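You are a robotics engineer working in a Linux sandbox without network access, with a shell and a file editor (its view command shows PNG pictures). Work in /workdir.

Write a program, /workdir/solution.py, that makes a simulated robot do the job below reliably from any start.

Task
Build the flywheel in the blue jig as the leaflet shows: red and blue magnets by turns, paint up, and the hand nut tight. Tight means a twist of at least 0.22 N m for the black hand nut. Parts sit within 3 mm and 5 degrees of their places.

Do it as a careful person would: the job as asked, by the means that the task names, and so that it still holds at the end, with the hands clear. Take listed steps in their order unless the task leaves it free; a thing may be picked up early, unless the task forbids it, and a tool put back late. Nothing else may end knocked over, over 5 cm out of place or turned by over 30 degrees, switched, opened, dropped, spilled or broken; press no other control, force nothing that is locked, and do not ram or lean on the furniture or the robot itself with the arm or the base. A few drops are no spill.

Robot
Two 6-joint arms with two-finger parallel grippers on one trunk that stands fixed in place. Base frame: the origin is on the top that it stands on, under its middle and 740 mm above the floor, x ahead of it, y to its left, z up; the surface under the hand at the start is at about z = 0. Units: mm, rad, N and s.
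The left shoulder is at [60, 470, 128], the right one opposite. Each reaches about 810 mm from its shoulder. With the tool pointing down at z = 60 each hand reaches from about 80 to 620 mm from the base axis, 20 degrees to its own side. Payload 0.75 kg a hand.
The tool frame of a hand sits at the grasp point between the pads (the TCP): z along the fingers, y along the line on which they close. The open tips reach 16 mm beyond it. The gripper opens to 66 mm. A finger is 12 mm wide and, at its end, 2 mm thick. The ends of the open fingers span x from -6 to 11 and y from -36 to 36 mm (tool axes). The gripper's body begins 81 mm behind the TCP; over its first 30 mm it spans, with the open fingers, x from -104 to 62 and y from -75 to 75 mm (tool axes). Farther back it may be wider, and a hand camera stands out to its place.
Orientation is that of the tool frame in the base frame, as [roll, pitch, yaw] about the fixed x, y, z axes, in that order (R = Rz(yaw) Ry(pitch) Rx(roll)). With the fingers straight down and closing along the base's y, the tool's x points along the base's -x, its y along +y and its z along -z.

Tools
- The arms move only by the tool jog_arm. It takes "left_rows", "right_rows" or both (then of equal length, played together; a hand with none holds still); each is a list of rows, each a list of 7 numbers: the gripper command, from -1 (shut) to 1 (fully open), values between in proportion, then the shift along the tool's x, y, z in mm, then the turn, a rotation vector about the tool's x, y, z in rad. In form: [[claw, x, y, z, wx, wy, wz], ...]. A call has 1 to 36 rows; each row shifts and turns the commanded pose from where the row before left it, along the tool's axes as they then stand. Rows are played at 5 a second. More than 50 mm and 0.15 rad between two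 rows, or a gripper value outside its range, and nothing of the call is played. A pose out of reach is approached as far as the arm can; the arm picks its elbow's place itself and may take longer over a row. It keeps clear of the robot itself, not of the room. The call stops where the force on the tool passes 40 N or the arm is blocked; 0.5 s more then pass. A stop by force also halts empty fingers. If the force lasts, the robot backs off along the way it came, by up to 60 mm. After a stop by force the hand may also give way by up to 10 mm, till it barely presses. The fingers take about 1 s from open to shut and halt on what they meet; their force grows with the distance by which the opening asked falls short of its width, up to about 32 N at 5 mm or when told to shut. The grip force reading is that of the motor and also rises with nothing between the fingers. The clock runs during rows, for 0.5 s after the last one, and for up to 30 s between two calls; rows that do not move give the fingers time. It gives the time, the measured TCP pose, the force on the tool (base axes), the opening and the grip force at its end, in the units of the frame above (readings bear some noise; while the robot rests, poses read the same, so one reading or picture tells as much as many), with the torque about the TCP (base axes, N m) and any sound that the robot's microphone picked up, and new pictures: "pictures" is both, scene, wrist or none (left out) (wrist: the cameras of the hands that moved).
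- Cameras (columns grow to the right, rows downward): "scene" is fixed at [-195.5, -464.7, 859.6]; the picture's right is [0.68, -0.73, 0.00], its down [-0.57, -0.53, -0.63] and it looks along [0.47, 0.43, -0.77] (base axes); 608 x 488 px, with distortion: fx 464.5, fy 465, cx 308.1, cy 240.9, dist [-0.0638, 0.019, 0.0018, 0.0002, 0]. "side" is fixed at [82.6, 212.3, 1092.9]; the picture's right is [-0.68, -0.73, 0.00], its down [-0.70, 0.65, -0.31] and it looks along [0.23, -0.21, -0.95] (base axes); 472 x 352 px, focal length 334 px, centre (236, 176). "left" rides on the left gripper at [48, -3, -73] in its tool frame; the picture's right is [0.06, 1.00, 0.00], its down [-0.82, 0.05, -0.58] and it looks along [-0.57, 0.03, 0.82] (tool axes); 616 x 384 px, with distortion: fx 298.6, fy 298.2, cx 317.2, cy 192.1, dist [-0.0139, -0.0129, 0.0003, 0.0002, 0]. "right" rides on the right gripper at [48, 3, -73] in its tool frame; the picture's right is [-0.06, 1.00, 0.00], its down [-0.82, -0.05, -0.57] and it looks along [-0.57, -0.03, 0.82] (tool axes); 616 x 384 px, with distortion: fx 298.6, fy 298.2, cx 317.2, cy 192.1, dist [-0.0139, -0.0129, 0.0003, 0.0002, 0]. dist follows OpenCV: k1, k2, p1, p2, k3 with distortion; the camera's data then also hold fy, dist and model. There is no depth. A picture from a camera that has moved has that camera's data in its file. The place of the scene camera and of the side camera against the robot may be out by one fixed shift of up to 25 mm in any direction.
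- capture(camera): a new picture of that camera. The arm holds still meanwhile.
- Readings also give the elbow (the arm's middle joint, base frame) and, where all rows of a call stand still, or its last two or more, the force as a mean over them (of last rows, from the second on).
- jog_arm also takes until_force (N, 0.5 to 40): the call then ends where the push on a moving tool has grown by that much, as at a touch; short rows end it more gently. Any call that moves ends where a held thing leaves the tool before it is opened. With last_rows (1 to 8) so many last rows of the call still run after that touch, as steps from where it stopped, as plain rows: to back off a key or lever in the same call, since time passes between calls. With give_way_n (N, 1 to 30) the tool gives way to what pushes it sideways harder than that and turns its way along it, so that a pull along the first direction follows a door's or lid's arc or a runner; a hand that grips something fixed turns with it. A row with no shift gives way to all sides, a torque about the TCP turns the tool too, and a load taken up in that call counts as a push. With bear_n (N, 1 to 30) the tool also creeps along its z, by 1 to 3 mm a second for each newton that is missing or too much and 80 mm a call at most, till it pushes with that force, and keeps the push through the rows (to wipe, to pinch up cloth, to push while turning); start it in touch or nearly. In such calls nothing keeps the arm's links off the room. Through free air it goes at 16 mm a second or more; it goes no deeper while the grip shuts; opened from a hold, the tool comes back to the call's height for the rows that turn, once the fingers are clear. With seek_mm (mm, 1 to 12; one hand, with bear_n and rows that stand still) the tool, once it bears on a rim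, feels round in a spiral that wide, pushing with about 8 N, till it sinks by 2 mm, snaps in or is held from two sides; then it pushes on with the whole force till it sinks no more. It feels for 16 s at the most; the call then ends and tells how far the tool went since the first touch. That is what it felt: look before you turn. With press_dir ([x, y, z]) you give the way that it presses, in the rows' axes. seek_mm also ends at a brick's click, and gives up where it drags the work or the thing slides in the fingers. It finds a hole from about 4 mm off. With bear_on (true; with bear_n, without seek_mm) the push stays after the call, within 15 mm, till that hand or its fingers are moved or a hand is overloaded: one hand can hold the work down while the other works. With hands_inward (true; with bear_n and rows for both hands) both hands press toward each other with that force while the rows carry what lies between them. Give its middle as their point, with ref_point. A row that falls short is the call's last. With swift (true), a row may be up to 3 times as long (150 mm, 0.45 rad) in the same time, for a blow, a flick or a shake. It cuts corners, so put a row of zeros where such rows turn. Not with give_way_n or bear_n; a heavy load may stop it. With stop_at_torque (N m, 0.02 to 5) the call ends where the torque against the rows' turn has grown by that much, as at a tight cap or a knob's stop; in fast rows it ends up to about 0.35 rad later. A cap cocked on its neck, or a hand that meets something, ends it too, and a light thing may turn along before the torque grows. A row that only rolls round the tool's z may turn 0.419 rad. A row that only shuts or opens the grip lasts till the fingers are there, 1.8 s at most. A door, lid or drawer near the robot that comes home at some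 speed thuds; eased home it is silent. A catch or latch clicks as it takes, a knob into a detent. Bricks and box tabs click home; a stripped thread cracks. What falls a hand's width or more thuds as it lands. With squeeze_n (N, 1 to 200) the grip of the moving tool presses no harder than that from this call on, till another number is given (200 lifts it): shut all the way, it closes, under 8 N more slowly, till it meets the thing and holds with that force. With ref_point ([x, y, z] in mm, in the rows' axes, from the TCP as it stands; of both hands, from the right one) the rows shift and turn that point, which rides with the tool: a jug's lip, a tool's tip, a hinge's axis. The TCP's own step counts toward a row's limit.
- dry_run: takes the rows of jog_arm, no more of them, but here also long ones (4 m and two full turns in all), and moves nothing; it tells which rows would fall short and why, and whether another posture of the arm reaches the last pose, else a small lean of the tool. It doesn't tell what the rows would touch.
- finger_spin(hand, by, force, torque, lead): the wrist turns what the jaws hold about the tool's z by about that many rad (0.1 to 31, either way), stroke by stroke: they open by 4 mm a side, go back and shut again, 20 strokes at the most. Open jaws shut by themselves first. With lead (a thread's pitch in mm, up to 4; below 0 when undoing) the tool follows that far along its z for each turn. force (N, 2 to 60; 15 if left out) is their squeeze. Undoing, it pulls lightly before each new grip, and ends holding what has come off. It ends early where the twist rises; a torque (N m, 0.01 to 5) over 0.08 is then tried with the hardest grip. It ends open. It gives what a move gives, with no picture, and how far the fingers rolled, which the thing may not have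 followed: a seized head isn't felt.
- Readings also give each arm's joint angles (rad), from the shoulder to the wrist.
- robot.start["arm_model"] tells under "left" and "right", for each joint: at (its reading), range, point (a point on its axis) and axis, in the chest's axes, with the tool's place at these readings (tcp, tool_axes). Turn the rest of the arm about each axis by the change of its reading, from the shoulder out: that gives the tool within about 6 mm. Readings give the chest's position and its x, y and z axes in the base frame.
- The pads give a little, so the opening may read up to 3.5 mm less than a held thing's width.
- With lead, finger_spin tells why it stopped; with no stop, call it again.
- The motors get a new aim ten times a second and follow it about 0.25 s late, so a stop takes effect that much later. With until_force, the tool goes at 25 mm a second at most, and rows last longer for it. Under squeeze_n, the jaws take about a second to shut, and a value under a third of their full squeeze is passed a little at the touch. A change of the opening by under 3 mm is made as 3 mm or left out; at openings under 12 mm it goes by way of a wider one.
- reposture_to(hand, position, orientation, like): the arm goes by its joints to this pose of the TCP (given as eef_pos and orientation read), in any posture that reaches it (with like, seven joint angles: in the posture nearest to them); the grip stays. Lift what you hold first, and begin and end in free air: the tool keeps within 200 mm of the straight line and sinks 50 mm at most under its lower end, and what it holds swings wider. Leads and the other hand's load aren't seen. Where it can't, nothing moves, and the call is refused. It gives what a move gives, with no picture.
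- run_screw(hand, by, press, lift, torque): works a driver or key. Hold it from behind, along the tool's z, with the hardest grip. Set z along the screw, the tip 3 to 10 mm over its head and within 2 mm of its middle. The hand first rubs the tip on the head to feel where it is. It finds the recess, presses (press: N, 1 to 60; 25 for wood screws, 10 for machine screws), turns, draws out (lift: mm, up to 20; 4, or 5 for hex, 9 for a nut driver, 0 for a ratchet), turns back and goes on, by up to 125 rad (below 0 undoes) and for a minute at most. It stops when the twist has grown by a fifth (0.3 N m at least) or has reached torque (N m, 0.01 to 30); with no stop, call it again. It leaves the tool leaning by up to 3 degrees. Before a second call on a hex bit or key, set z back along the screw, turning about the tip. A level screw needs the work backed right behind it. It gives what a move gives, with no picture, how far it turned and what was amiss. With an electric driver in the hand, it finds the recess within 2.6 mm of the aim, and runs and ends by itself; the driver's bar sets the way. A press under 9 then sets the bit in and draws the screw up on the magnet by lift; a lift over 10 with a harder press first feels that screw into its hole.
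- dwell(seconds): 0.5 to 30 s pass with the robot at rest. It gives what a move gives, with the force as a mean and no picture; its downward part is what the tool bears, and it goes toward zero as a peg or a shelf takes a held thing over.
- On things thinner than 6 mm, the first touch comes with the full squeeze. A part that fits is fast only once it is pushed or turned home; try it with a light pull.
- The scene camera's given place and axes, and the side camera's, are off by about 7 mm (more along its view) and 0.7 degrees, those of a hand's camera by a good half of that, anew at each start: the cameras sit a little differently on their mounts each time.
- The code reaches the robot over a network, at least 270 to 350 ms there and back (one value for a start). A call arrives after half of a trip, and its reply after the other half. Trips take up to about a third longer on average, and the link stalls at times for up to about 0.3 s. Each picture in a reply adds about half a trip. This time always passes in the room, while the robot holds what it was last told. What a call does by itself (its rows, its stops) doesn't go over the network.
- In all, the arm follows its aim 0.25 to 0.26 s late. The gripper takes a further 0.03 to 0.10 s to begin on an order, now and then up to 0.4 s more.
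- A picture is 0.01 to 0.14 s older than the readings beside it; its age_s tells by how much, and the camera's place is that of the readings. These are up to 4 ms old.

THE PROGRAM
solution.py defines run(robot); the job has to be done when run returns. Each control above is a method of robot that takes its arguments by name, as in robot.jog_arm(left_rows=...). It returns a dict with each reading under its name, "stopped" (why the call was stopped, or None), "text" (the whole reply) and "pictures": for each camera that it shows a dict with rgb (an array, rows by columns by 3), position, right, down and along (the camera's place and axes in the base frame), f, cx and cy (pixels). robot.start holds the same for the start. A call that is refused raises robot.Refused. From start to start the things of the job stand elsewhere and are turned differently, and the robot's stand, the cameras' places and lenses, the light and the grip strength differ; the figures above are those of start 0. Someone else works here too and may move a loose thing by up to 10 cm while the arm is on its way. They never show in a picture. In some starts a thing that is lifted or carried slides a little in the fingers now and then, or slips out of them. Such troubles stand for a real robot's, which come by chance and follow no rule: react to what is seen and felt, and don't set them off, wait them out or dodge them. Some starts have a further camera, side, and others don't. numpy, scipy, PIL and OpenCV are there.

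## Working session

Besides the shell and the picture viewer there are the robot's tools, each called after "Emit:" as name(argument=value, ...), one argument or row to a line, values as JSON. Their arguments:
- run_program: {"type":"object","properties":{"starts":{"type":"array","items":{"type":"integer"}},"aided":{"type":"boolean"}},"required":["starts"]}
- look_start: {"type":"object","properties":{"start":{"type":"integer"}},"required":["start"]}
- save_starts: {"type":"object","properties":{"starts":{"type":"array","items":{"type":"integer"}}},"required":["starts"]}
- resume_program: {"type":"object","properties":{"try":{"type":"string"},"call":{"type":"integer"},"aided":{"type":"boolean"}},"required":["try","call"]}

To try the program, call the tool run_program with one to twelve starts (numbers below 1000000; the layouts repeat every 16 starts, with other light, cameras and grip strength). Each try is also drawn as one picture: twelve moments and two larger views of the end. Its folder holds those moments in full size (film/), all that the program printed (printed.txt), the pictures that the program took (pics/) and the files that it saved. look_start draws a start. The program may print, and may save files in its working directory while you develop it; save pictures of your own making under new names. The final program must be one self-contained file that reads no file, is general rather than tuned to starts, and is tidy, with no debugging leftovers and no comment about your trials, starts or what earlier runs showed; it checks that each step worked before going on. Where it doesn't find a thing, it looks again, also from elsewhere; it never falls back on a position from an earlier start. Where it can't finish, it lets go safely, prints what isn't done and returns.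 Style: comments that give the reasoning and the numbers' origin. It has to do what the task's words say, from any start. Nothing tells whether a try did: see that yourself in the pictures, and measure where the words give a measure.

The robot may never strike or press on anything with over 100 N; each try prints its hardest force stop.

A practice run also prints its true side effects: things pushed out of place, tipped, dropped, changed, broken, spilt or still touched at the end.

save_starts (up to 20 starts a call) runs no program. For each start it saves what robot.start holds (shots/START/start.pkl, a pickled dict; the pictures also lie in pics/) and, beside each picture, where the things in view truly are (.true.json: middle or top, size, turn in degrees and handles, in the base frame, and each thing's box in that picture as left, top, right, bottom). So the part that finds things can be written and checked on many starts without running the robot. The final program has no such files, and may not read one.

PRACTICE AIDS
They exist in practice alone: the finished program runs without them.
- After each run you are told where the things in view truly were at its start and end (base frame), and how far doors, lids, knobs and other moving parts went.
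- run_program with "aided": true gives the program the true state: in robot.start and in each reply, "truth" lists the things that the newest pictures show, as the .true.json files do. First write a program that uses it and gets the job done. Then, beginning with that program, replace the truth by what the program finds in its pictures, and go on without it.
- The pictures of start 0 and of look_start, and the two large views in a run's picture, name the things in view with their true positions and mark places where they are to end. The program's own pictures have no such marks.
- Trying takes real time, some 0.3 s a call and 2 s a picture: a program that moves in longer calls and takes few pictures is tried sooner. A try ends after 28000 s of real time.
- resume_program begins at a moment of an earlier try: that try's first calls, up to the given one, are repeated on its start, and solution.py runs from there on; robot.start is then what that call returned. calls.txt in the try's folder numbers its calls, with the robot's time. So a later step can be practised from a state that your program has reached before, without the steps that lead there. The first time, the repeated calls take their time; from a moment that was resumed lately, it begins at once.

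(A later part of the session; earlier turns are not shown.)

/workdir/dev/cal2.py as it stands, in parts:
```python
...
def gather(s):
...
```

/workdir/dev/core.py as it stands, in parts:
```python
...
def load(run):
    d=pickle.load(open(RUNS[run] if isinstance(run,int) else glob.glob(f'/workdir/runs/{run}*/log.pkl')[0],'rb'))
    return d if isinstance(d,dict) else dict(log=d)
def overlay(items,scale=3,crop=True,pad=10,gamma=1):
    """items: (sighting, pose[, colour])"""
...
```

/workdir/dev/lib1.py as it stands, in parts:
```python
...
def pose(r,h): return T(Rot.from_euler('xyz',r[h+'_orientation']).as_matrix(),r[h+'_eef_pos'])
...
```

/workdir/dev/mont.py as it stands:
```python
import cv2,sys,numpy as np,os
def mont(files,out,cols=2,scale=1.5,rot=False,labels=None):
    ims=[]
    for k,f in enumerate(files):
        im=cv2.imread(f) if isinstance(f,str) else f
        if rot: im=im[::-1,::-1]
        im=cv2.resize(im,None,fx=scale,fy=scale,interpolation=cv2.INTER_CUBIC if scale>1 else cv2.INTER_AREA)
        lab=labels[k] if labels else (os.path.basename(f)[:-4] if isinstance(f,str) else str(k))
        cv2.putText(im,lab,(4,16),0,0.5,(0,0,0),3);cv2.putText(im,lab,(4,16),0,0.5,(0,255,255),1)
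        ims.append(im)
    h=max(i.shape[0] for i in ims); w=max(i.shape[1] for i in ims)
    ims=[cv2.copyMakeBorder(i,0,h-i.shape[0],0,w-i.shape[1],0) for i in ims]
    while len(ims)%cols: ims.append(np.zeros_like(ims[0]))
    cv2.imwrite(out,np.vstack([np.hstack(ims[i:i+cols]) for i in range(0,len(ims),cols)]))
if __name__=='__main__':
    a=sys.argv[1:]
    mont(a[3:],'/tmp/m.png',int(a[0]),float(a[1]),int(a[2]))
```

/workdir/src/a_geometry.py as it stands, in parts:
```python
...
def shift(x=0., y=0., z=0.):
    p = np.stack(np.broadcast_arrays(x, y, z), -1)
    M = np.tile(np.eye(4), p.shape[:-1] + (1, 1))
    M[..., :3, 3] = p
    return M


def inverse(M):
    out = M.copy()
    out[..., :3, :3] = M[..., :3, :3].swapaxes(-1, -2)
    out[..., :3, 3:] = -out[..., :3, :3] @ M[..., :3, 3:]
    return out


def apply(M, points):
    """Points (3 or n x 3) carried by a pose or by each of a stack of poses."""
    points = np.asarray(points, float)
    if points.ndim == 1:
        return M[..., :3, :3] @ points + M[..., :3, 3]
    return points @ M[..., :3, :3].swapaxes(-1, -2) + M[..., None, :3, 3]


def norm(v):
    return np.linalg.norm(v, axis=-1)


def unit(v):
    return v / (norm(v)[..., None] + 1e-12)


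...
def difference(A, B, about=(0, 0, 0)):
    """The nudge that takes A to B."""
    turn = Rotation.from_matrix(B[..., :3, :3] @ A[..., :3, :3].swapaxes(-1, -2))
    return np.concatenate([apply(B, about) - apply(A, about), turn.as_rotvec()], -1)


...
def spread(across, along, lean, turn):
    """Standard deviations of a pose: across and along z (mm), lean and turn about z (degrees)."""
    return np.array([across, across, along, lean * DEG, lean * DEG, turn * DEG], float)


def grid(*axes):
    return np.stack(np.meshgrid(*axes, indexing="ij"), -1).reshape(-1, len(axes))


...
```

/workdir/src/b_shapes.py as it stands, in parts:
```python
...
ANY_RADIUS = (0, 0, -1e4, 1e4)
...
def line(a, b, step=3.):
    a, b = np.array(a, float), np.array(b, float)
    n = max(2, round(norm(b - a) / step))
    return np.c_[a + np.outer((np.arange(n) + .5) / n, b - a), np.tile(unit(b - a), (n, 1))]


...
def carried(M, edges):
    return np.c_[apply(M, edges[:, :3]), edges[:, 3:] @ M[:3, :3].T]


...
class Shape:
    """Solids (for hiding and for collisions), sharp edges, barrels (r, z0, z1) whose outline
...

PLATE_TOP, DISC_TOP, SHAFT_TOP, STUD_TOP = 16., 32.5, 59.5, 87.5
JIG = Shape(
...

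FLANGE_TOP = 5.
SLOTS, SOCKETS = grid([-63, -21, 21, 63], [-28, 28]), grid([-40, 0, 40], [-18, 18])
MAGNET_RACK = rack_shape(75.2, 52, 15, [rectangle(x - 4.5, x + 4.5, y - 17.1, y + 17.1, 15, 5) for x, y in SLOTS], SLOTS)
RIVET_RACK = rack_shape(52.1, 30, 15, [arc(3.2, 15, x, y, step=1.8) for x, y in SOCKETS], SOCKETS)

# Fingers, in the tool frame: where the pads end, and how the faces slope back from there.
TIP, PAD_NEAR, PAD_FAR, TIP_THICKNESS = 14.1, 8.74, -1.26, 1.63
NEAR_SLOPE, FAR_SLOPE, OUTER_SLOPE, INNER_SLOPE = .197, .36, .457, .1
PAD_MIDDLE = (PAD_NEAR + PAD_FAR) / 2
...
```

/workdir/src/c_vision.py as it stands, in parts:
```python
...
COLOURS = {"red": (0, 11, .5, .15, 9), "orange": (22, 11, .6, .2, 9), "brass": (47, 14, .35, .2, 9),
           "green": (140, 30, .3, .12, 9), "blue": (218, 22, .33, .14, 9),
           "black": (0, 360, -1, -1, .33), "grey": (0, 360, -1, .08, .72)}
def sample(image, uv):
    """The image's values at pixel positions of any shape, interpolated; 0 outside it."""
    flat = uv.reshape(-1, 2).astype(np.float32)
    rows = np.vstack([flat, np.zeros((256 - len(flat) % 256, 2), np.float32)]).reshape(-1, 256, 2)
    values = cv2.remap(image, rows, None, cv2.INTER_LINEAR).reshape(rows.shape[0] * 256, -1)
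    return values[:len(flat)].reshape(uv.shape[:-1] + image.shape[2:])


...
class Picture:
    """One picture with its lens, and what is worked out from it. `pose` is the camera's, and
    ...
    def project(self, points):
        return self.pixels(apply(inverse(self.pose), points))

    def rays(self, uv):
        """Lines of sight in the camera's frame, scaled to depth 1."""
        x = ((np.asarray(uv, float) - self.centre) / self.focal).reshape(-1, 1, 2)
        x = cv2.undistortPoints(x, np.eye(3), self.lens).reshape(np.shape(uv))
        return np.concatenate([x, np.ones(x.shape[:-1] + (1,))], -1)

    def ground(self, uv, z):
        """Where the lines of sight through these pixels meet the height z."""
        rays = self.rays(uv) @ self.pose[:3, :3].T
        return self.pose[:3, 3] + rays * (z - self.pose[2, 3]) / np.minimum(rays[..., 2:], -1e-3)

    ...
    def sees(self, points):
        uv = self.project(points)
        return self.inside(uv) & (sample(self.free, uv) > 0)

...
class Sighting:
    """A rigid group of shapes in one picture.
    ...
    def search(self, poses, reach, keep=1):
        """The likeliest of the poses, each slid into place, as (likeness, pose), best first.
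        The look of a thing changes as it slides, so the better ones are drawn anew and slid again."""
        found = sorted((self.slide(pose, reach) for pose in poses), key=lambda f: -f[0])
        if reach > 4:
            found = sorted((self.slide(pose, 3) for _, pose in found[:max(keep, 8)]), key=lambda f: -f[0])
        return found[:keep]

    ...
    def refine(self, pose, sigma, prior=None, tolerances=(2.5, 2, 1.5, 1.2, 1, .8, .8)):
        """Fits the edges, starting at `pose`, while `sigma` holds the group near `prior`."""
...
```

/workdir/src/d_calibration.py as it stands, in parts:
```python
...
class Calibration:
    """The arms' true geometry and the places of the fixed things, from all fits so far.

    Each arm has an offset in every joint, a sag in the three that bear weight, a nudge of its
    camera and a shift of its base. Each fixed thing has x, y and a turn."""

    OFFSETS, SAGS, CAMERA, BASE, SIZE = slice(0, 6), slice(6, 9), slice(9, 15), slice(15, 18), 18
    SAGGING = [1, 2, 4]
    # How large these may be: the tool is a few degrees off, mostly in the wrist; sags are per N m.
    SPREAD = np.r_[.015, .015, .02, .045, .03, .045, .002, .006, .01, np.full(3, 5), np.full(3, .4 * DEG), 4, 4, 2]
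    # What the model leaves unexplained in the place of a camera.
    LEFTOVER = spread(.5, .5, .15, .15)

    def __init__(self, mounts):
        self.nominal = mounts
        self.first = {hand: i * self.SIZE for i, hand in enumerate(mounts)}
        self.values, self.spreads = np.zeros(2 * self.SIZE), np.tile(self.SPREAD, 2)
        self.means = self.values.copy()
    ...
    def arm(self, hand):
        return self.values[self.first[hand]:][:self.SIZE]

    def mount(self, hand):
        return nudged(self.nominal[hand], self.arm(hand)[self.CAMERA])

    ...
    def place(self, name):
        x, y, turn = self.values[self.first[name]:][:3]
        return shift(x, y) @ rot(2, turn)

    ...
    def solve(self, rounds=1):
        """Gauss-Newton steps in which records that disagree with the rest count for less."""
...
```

```bash
cd /workdir; sed -i 's/= 16., 32.5, 59.5, 87.5/= 16., 32., 59., 87./; s/^FLANGE_TOP = 5./FLANGE_TOP = 5.5/; s/rack_shape(75.2, 52,/rack_shape(75, 52,/' src/b_shapes.py
sed -i 's/np.r_\[.015, .015, .02, .045, .03, .045, .002, .006, .01,/np.r_[.015, .01, .012, .045, .03, .045, .0015, .004, .008,/; s/4, 4, 2\]/4, 4, 1]/' src/d_calibration.py
cd dev; cat > a.py <<'E'
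from cal2 import *
D=[]
for s in range(16):
    d,cal,views,obs=gather(s)
    m={h:cal.mount(h) for h in SIDE}
    cal.records=[r for r in cal.records if r[1] is not None];cal.solve(6)
    h='right';x=difference(m[h],cal.mount(h))*[1,1,1,57.3,57.3,57.3];D.append(x)
    i=cal.first[h];print(s,x,np.sqrt(np.diag(cal.covariance))[i+9:i+15]*[1,1,1,57.3,57.3,57.3],cal.arm(h)[15:])
print(np.mean(D,0),np.std(D,0))
E
python3 a.py; cat > a.py <<'E'
from core import *
ims=[]
for s in (0,1,3,7,9,13):
    d=load(s);ims.append(d['start']['pictures']['scene']['rgb'][...,::-1])
mont(ims,'/tmp/m.png',3,1)
E
python3 a.py
```

```text
0 [ 0.52 -0.09  1.13 -0.   -0.03 -0.06] [0.32 0.47 0.8  0.06 0.07 0.39] [-2.83  1.61  0.1 ]
1 [ 0.38  0.01  0.1  -0.   -0.02 -0.14] [0.3  0.45 0.78 0.06 0.07 0.39] [-0.31 -0.7   0.39]
2 [ 0.22  0.12  0.14 -0.   -0.01  0.03] [0.28 0.45 0.68 0.06 0.06 0.39] [ 7.64 -0.8   0.44]
3 [ 0.39  0.17  0.21 -0.01 -0.02  0.16] [0.32 0.47 0.78 0.07 0.07 0.39] [ 3.01 -1.24  0.38]
4 [ 0.32  0.02  0.92 -0.01 -0.02  0.05] [0.32 0.5  0.75 0.06 0.07 0.39] [-1.09 -3.95  0.42]
5 [ 0.4   0.    0.31 -0.03 -0.02  0.33] [0.31 0.47 0.8  0.07 0.07 0.39] [-3.55 -5.2   0.24]
6 [ 0.13  0.19  0.05  0.01 -0.01 -0.08] [0.31 0.46 0.71 0.07 0.07 0.39] [-8.25  0.53  0.42]
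7 [ 0.63 -0.18  1.04 -0.04 -0.02  0.08] [0.52 0.65 0.99 0.11 0.11 0.39] [ 0.87 -3.22  0.41]
8 [ 0.32 -0.2  -0.05 -0.02 -0.02  0.01] [0.33 0.52 0.77 0.07 0.07 0.39] [-0.28 -3.29  0.32]
9 [ 0.49  0.08  0.65 -0.01 -0.03  0.05] [0.32 0.47 0.77 0.07 0.07 0.39] [-2.11  0.3   0.1 ]
10 [ 0.3  -0.21  0.39 -0.01 -0.01 -0.22] [0.3  0.48 0.68 0.07 0.07 0.39] [-3.99 -2.24  0.81]
11 [ 0.4   0.11  0.86  0.   -0.02 -0.01] [0.29 0.47 0.66 0.06 0.06 0.39] [ 0.11 -2.85  0.66]
12 [ 0.37 -0.09  0.28  0.   -0.03 -0.21] [0.31 0.52 0.78 0.07 0.07 0.39] [-4.15  0.17  0.41]
13 [ 0.32  0.13  0.7  -0.01 -0.02  0.19] [0.3  0.46 0.75 0.07 0.07 0.39] [-2.43 -1.44  0.48]
14 [ 0.42 -0.35  0.94 -0.01 -0.02 -0.25] [0.29 0.47 0.69 0.06 0.06 0.39] [-1.12  1.2   0.52]
15 [ 0.29 -0.68 -0.07 -0.06 -0.03 -0.06] [0.64 0.78 1.03 0.1  0.11 0.39] [-7.09  1.57  0.11]
[ 0.37 -0.06  0.48 -0.01 -0.02 -0.01] [0.11 0.22 0.4  0.02 0.01 0.15]
```

View /tmp/m.png

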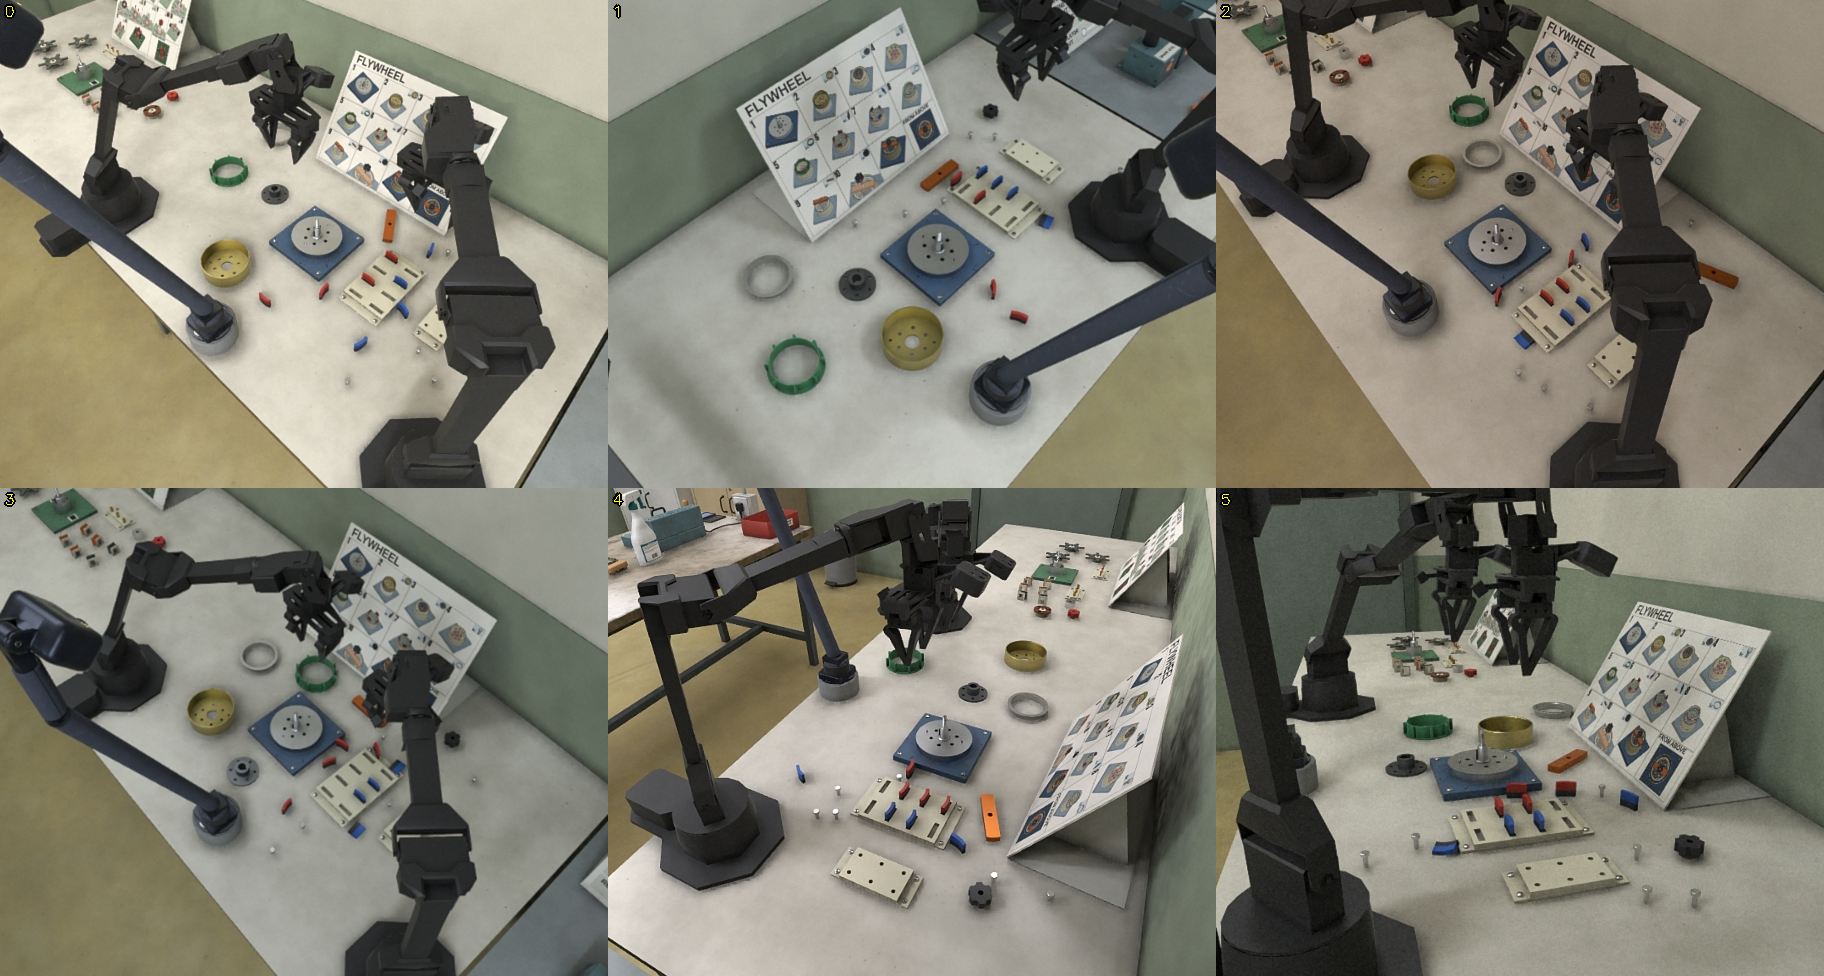

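```bash
cd /workdir; sed -i 's/= 14.1, 8.74, -1.26, 1.63/= 14.6, 9.1, -.9, 1.63/' src/b_shapes.py; cd dev; cat > a.py <<'E'
from pfit import *
C={0:[(356,50),(508,118),(314,163),(447,236)],1:[(128,100),(294,9),(204,241),(355,144)],3:[(331,16),(485,108),(282,142),(412,240)],13:[(414,113),(555,143),(352,243),(452,321)]}
for s,c in C.items():
    p=Picture(load(s)['start']['pictures']['scene']);b=p.ground(np.array(c[2:]),0);e=unit(b[0]-b[1]);o=p.pose[:3,3]
    tops=[]
    for k in (0,1):
        r=p.pose[:3,:3]@p.rays(c[k]);tops.append(o+r*((b[k]-o)@e)/(r@e))
    J=np.array([*JXY[s],0])+[-10,8,0]
    print(s,b-J,norm(b[0]-b[1]),np.arctan2(-e[0],e[1])/DEG,[t-b[k] for k,t in enumerate(tops)])
E
python3 a.py
```

```text
0 [[ 218.91  184.31    0.  ]
 [ 242.59 -230.87    0.  ]] 415.85673456403134 3.2640003552477745 [array([164.97,   9.41, 266.77]), array([156.97,   8.95, 257.35])]
1 [[ 206.21  144.6     0.  ]
 [ 167.04 -271.56    0.  ]] 417.99489131018794 -5.376077877783952 [array([184.93, -17.4 , 248.44]), array([209.81, -19.74, 243.72])]
3 [[ 203.19  266.18    0.  ]
 [ 222.55 -144.33    0.  ]] 410.9684515942516 2.7005170229421287 [array([157.1 ,   7.41, 270.06]), array([138.57,   6.54, 273.69])]
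13 [[ 236.87  249.17    0.  ]
 [ 246.79 -162.32    0.  ]] 411.61532600459566 1.380189905776703 [array([136.38,   3.29, 278.31]), array([156.3 ,   3.77, 271.68])]
```

```bash
cd /workdir/dev; cat > a.py <<'E'
from core import *
d=load('004');e=load('005')
ims=[d['log'][i]['pictures'][d['log'][i]['hand']]['rgb'][::-1,::-1,::-1] for i in (23,24,25)]+[e['log'][50]['pictures']['right']['rgb'][::-1,::-1,::-1]]
for s,i in((2,19),(9,19),(1,0),(1,2),(13,19)):
    r=load(s)['log'][i];ims.append(r['pictures'][r['hand']]['rgb'][::-1,::-1,::-1])
mont(ims,'/tmp/m.png',3,1)
E
python3 a.py
```

```text
(no output)
```

View /tmp/m.png

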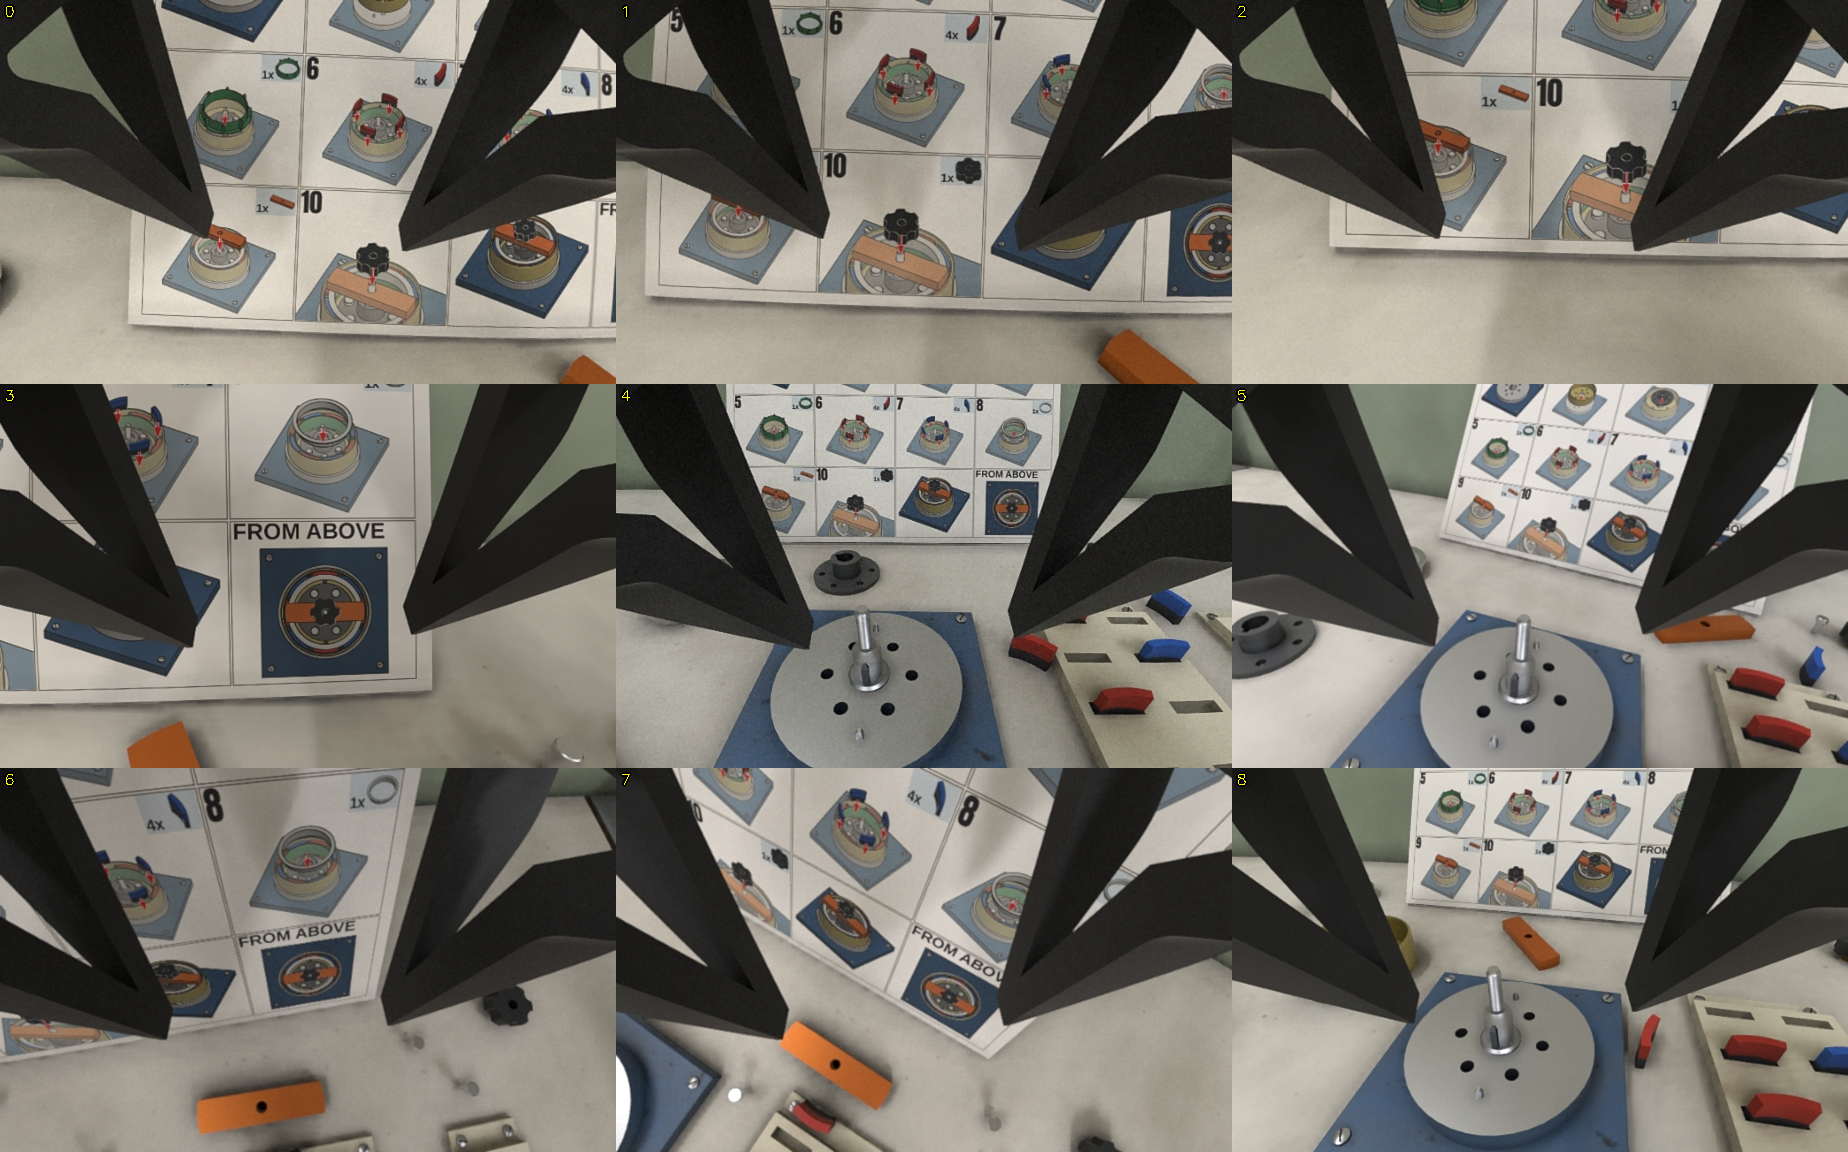

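```bash
cd /workdir/dev; cat > a.py <<'E'
from pfit import *
d,cal,views,obs=gather(2);v=views[19];v.cam();p=v.p
def un(u,w): return np.array([615-(u-616),383-(w-384)],float)
b=p.ground(np.array([un(800,541),un(1030,543)]),1);e=unit(b[0]-b[1]);yaw=np.arctan2(-e[0],e[1]);print(b,yaw/DEG)
ims=[]
for lean in (25,30,35):
    B=shift(*b.mean(0))@rot(2,yaw)@rot(1,lean*DEG)
    ys,zs=np.meshgrid(np.arange(300,-300,-.75),np.arange(330,-20,-.75))
    im=sample(p.rgb,p.project(apply(B,np.stack([0*ys,ys,zs],-1))))[...,::-1].copy()
    for k in range(0,600,50): cv2.line(im,(int(k/.75),0),(int(k/.75),999),(0,255,0),1)
    for k in range(30,350,50): cv2.line(im,(0,int(k/.75)),(999,int(k/.75)),(0,255,0),1)
    ims.append(im)
mont(ims,'/tmp/m.png',2,1.1)
E
python3 a.py
```

```text
[[ 550.55  -67.52    1.  ]
 [ 558.88 -378.13    1.  ]] 1.535617304829434
```

View /tmp/m.png

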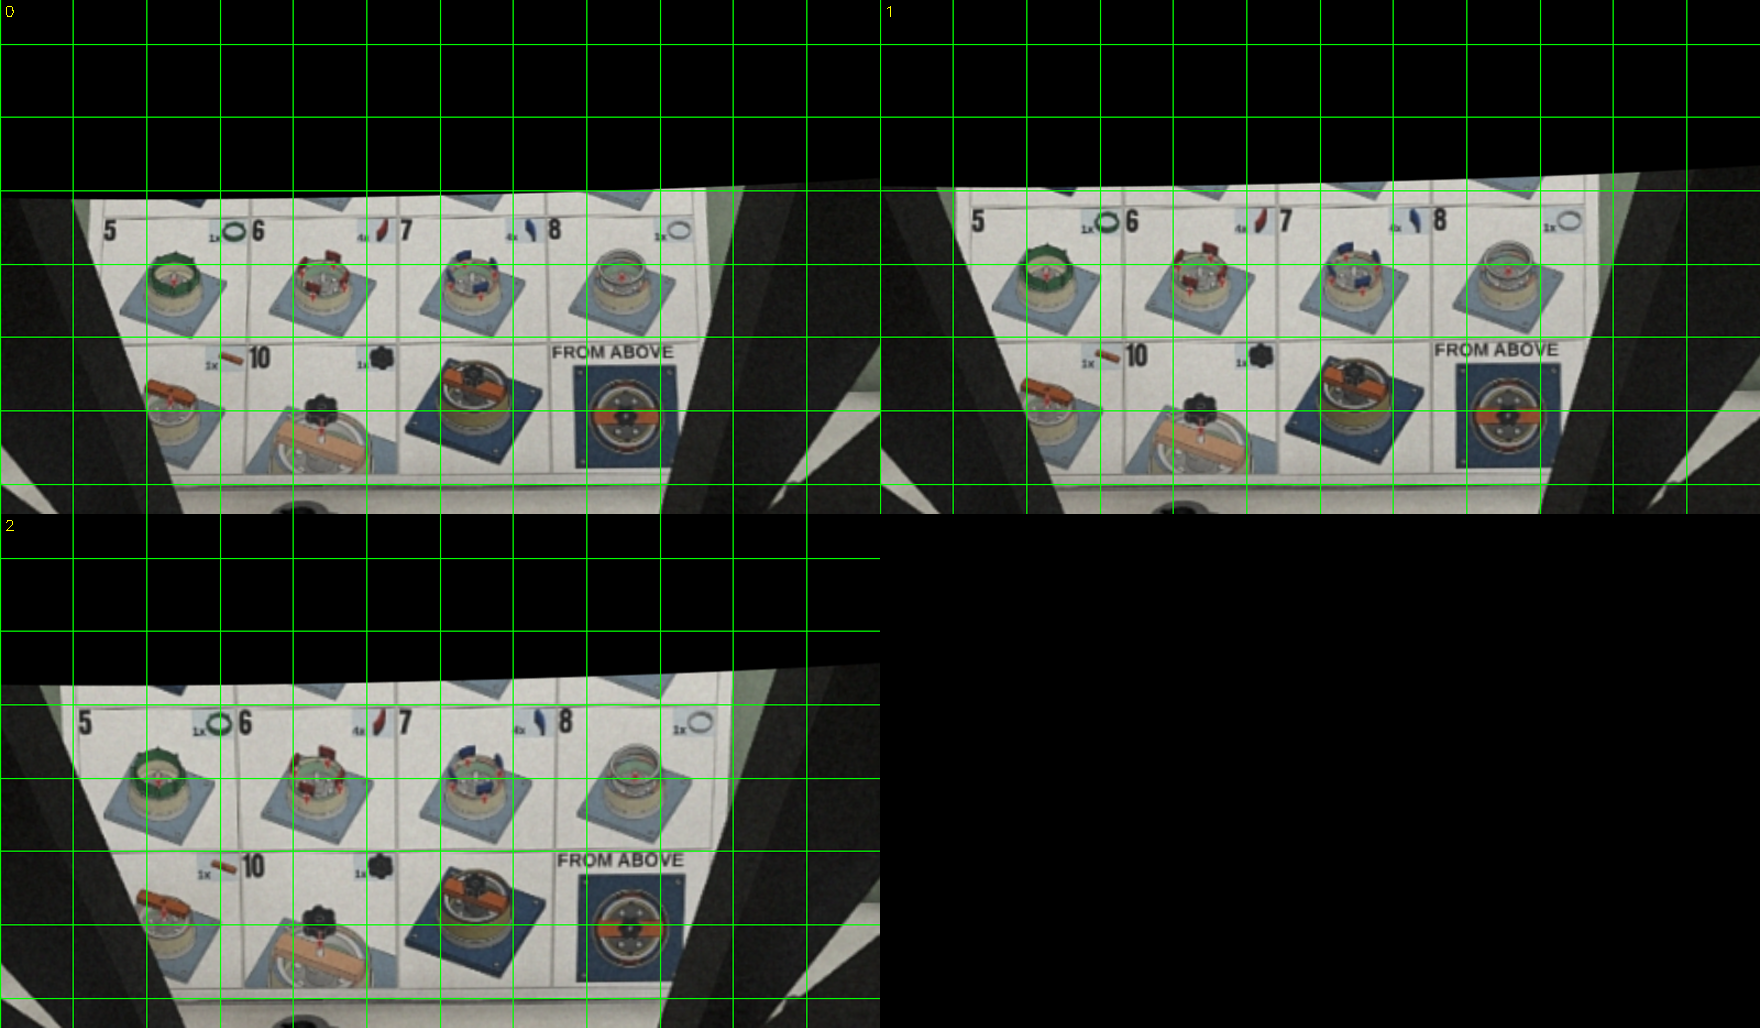

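```bash
cd /workdir; python3 - <<'E'
s=open('src/b_shapes.py').read()
s=s.replace('''# Fingers, in the tool frame''','''

def leaflet_shape(lean=28 * DEG, half=215., height=315.):
    """The board on its wedge; the origin is the middle of its foot, x points away from the reader.
    Its marks are the frame, the panels' lines and the dark blue jigs in the last two panels."""
    board = rot(1, lean)

    def strokes(*corners):
        return carried(board, np.vstack([line((0, *a), (0, *b), 7) for a, b in zip(corners, corners[1:])]))

    edges = [strokes((half, 190), (half, 0), (-half, 0), (-half, 190)), strokes((-5.5, 37), (-70.5, 13.7), (-99, 61.5)),
             strokes((-121, 11.7), (-191.5, 11.7), (-191.5, 82), (-121, 82), (-121, 11.7))]
    edges += [strokes((y, 7), (y, 186)) for y in (-103.5, 0, 103.5)] + [strokes((-207, z), (207, z)) for z in (96, 186)]
    blue = np.vstack([grid([0], [-127, -186], [18, 32, 62, 76]), [(0, -20, 38), (0, -66, 23), (0, -80, 42), (0, -90, 58)]])
    wedge = [(0, 0, -1, 0), (0, 0, 1, height * np.cos(lean)), (1, 0, 0, 190), (0, 1, 0, half), (0, -1, 0, half),
             (-np.cos(lean), 0, np.sin(lean), 0)]
    shape = Shape([(wedge, ANY_RADIUS)], edges, spots={"blue": apply(board, blue)})
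    shape.corners = apply(board, grid([0], [-half, half], [0, height]))
    return shape


LEAFLET = leaflet_shape()

# Fingers, in the tool frame''').replace("SOCKETS)\n\n\n\ndef leaflet","SOCKETS)\n\n\ndef leaflet")
open('src/b_shapes.py','w').write(s)
s=open('src/c_vision.py').read()
s=s.replace('"blue": (218, 22, .33, .14, 9)','"blue": (218, 22, .27, .14, 9)')
open('src/c_vision.py','w').write(s)
E
cd dev; cat > a.py <<'E'
from pfit import *
ims=[];lab=[]
for s in range(16):
    d,cal,views,obs=gather(s);t=time.time();res=[]
    for i,v in enumerate(views):
        if v.hand=='left': continue
        sg=Sighting(v.p,v.cam(),LEAFLET);P=cal.place('jig')@shift(215,0)
        if v.p.sees(apply(P,LEAFLET.edges[:,:3])).mean()<.3: continue
        sc,pose=sg.search([P@shift(0,y)@rot(2,a*DEG) for a in range(-8,9,2) for y in(-60,0,60)],60)[0]
        f=sg.refine(pose,spread(10,5,2,2),tolerances=(4,3,2.5,2,2,1.5,1.5,1.2));res.append((sc,i,sg,f))
    res.sort(key=lambda r:-r[0])
    for sc,i,sg,f in res[:3]:
        X=inverse(cal.place('jig'))@f.pose
        print(s,i,'%.2f %.2f %.2f'%(sc,f.support,f.seen),X[:3,3],Rotation.from_matrix(X[:3,:3]).as_rotvec()/DEG,round(time.time()-t,1))
    sc,i,sg,f=res[0];ims.append(overlay([(sg,f.pose)],2,False));lab.append(str(s))
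mont(ims,'/tmp/m.png',4,.38,labels=lab)
E
python3 a.py
```

```text
0 18 0.54 0.94 0.38 [233.09  -0.35  -1.64] [-0.7   1.35 -1.31] 0.4
0 19 0.53 0.86 0.69 [237.61   4.47   0.44] [-0.2   0.28 -1.82] 0.4
0 4 0.52 0.78 0.40 [234.39   4.02  -3.75] [-1.34 -0.8  -3.08] 0.4
1 18 0.60 0.91 0.45 [214.25 -59.65  -0.14] [-0.57  1.52  0.79] 0.9
1 2 0.56 0.88 0.52 [206.36 -54.09  -1.15] [-0.23  1.65  1.35] 0.9
1 0 0.52 0.59 0.50 [207.71 -55.77  -0.14] [-0.38 -0.59  2.48] 0.9
2 19 0.70 0.84 0.80 [229.68  -1.64   2.83] [-0.36  1.79  0.89] 0.4
2 2 0.53 0.91 0.47 [223.58   2.12   0.78] [0.18 1.27 1.42] 0.4
2 0 0.46 0.91 0.38 [222.95   1.51   2.08] [0.01 0.7  1.24] 0.4
3 6 0.49 0.92 0.33 [228.83  61.89  -0.59] [-1.18 -0.67 -0.73] 0.6
3 18 0.47 0.91 0.35 [228.75  22.32  -1.45] [-0.92  0.62 -2.41] 0.6
3 4 0.46 0.90 0.34 [224.72  63.     3.02] [0.37 0.74 0.02] 0.6
4 4 0.49 0.92 0.40 [217.65 -10.78  -1.55] [-0.73  0.92 -5.3 ] 0.4
4 18 0.48 0.93 0.31 [220.93 -15.49  -0.64] [-0.96  0.54 -5.69] 0.4
4 19 0.34 0.88 0.45 [224.22 -12.31   0.68] [ 0.35  1.57 -4.63] 0.4
5 4 0.56 0.93 0.46 [212.33  -7.79   0.71] [-0.12  0.92 -0.19] 0.3
5 19 0.40 0.91 0.45 [219.45  -9.12   0.55] [0.16 1.48 0.14] 0.3
6 19 0.61 0.80 0.71 [211.32 -21.1   -1.96] [-0.1  -0.91  5.03] 0.8
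6 0 0.52 0.92 0.44 [195.87 -16.66  -0.03] [-0.24  0.85  5.76] 0.8
6 2 0.51 0.71 0.46 [199.75 -15.53  -2.64] [0.81 0.88 4.87] 0.8
7 4 0.52 0.87 0.42 [228.92  14.23   1.4 ] [-0.31  0.12  0.93] 0.3
7 18 0.38 0.86 0.45 [237.57  14.35   1.16] [0.33 1.47 1.49] 0.3
8 4 0.53 0.91 0.39 [227.52   4.58   0.6 ] [-0.82 -0.29 -0.63] 0.4
8 18 0.48 0.94 0.28 [232.25  -0.6   -0.85] [-1.07  0.62 -0.95] 0.4
8 19 0.47 0.89 0.56 [231.83   2.45   1.94] [-0.04  1.58 -0.25] 0.4
9 18 0.56 0.93 0.39 [228.75  -3.51  -0.55] [-0.89  1.29 -5.37] 0.5
9 2 0.56 0.90 0.43 [219.09   3.6    1.9 ] [ 0.57  0.89 -4.1 ] 0.5
9 19 0.49 0.90 0.61 [230.17   0.67   2.56] [ 0.26  1.29 -3.88] 0.5
10 19 0.68 0.89 0.80 [234.43  58.37   2.18] [ 0.06  1.81 -1.22] 0.6
10 4 0.49 0.95 0.37 [231.18  58.4   -1.8 ] [-0.85  0.65 -1.99] 0.6
10 2 0.43 0.91 0.33 [226.78  62.1    4.32] [ 0.96  0.62 -0.9 ] 0.6
11 19 0.63 0.80 0.76 [237.93   1.81  -0.55] [-0.33  0.18 -1.79] 0.5
11 2 0.55 0.89 0.43 [224.77   5.53   1.24] [ 0.2   0.61 -0.17] 0.5
11 4 0.46 0.92 0.36 [226.97   2.81  -0.75] [-0.38  0.82 -0.28] 0.5
12 19 0.59 0.81 0.76 [222.1   71.24   2.26] [ 0.09  1.57 -4.21] 0.6
12 4 0.50 0.93 0.38 [215.84  72.02   0.24] [ 0.22  0.79 -4.46] 0.6
12 2 0.41 0.85 0.31 [211.79  75.7    5.66] [ 1.4   0.87 -4.03] 0.6
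13 19 0.55 0.85 0.70 [245.25   7.33   1.  ] [-0.52  0.29 -2.71] 0.6
13 4 0.49 0.73 0.37 [240.71   7.9    0.27] [ 1.05  1.39 -1.71] 0.6
13 18 0.47 0.95 0.31 [242.45   3.44  -1.6 ] [-0.91  1.09 -1.93] 0.6
14 2 0.48 0.89 0.34 [198.8  -22.09   3.45] [ 0.95  0.95 -2.59] 0.4
14 4 0.48 0.72 0.38 [206.96 -25.15   0.65] [ 1.81  0.8  -3.82] 0.4
14 19 0.39 0.81 0.59 [217.07 -26.4   -2.32] [ 0.24 -1.42 -2.38] 0.4
15 6 0.53 0.92 0.36 [210.97   9.59   0.03] [-0.81 -1.25 -4.37] 0.4
15 4 0.46 0.91 0.33 [206.37  11.23   4.17] [ 0.59  0.38 -3.54] 0.4
15 18 0.44 0.89 0.60 [216.06   9.1    1.26] [ 0.01  1.09 -3.45] 0.4
```

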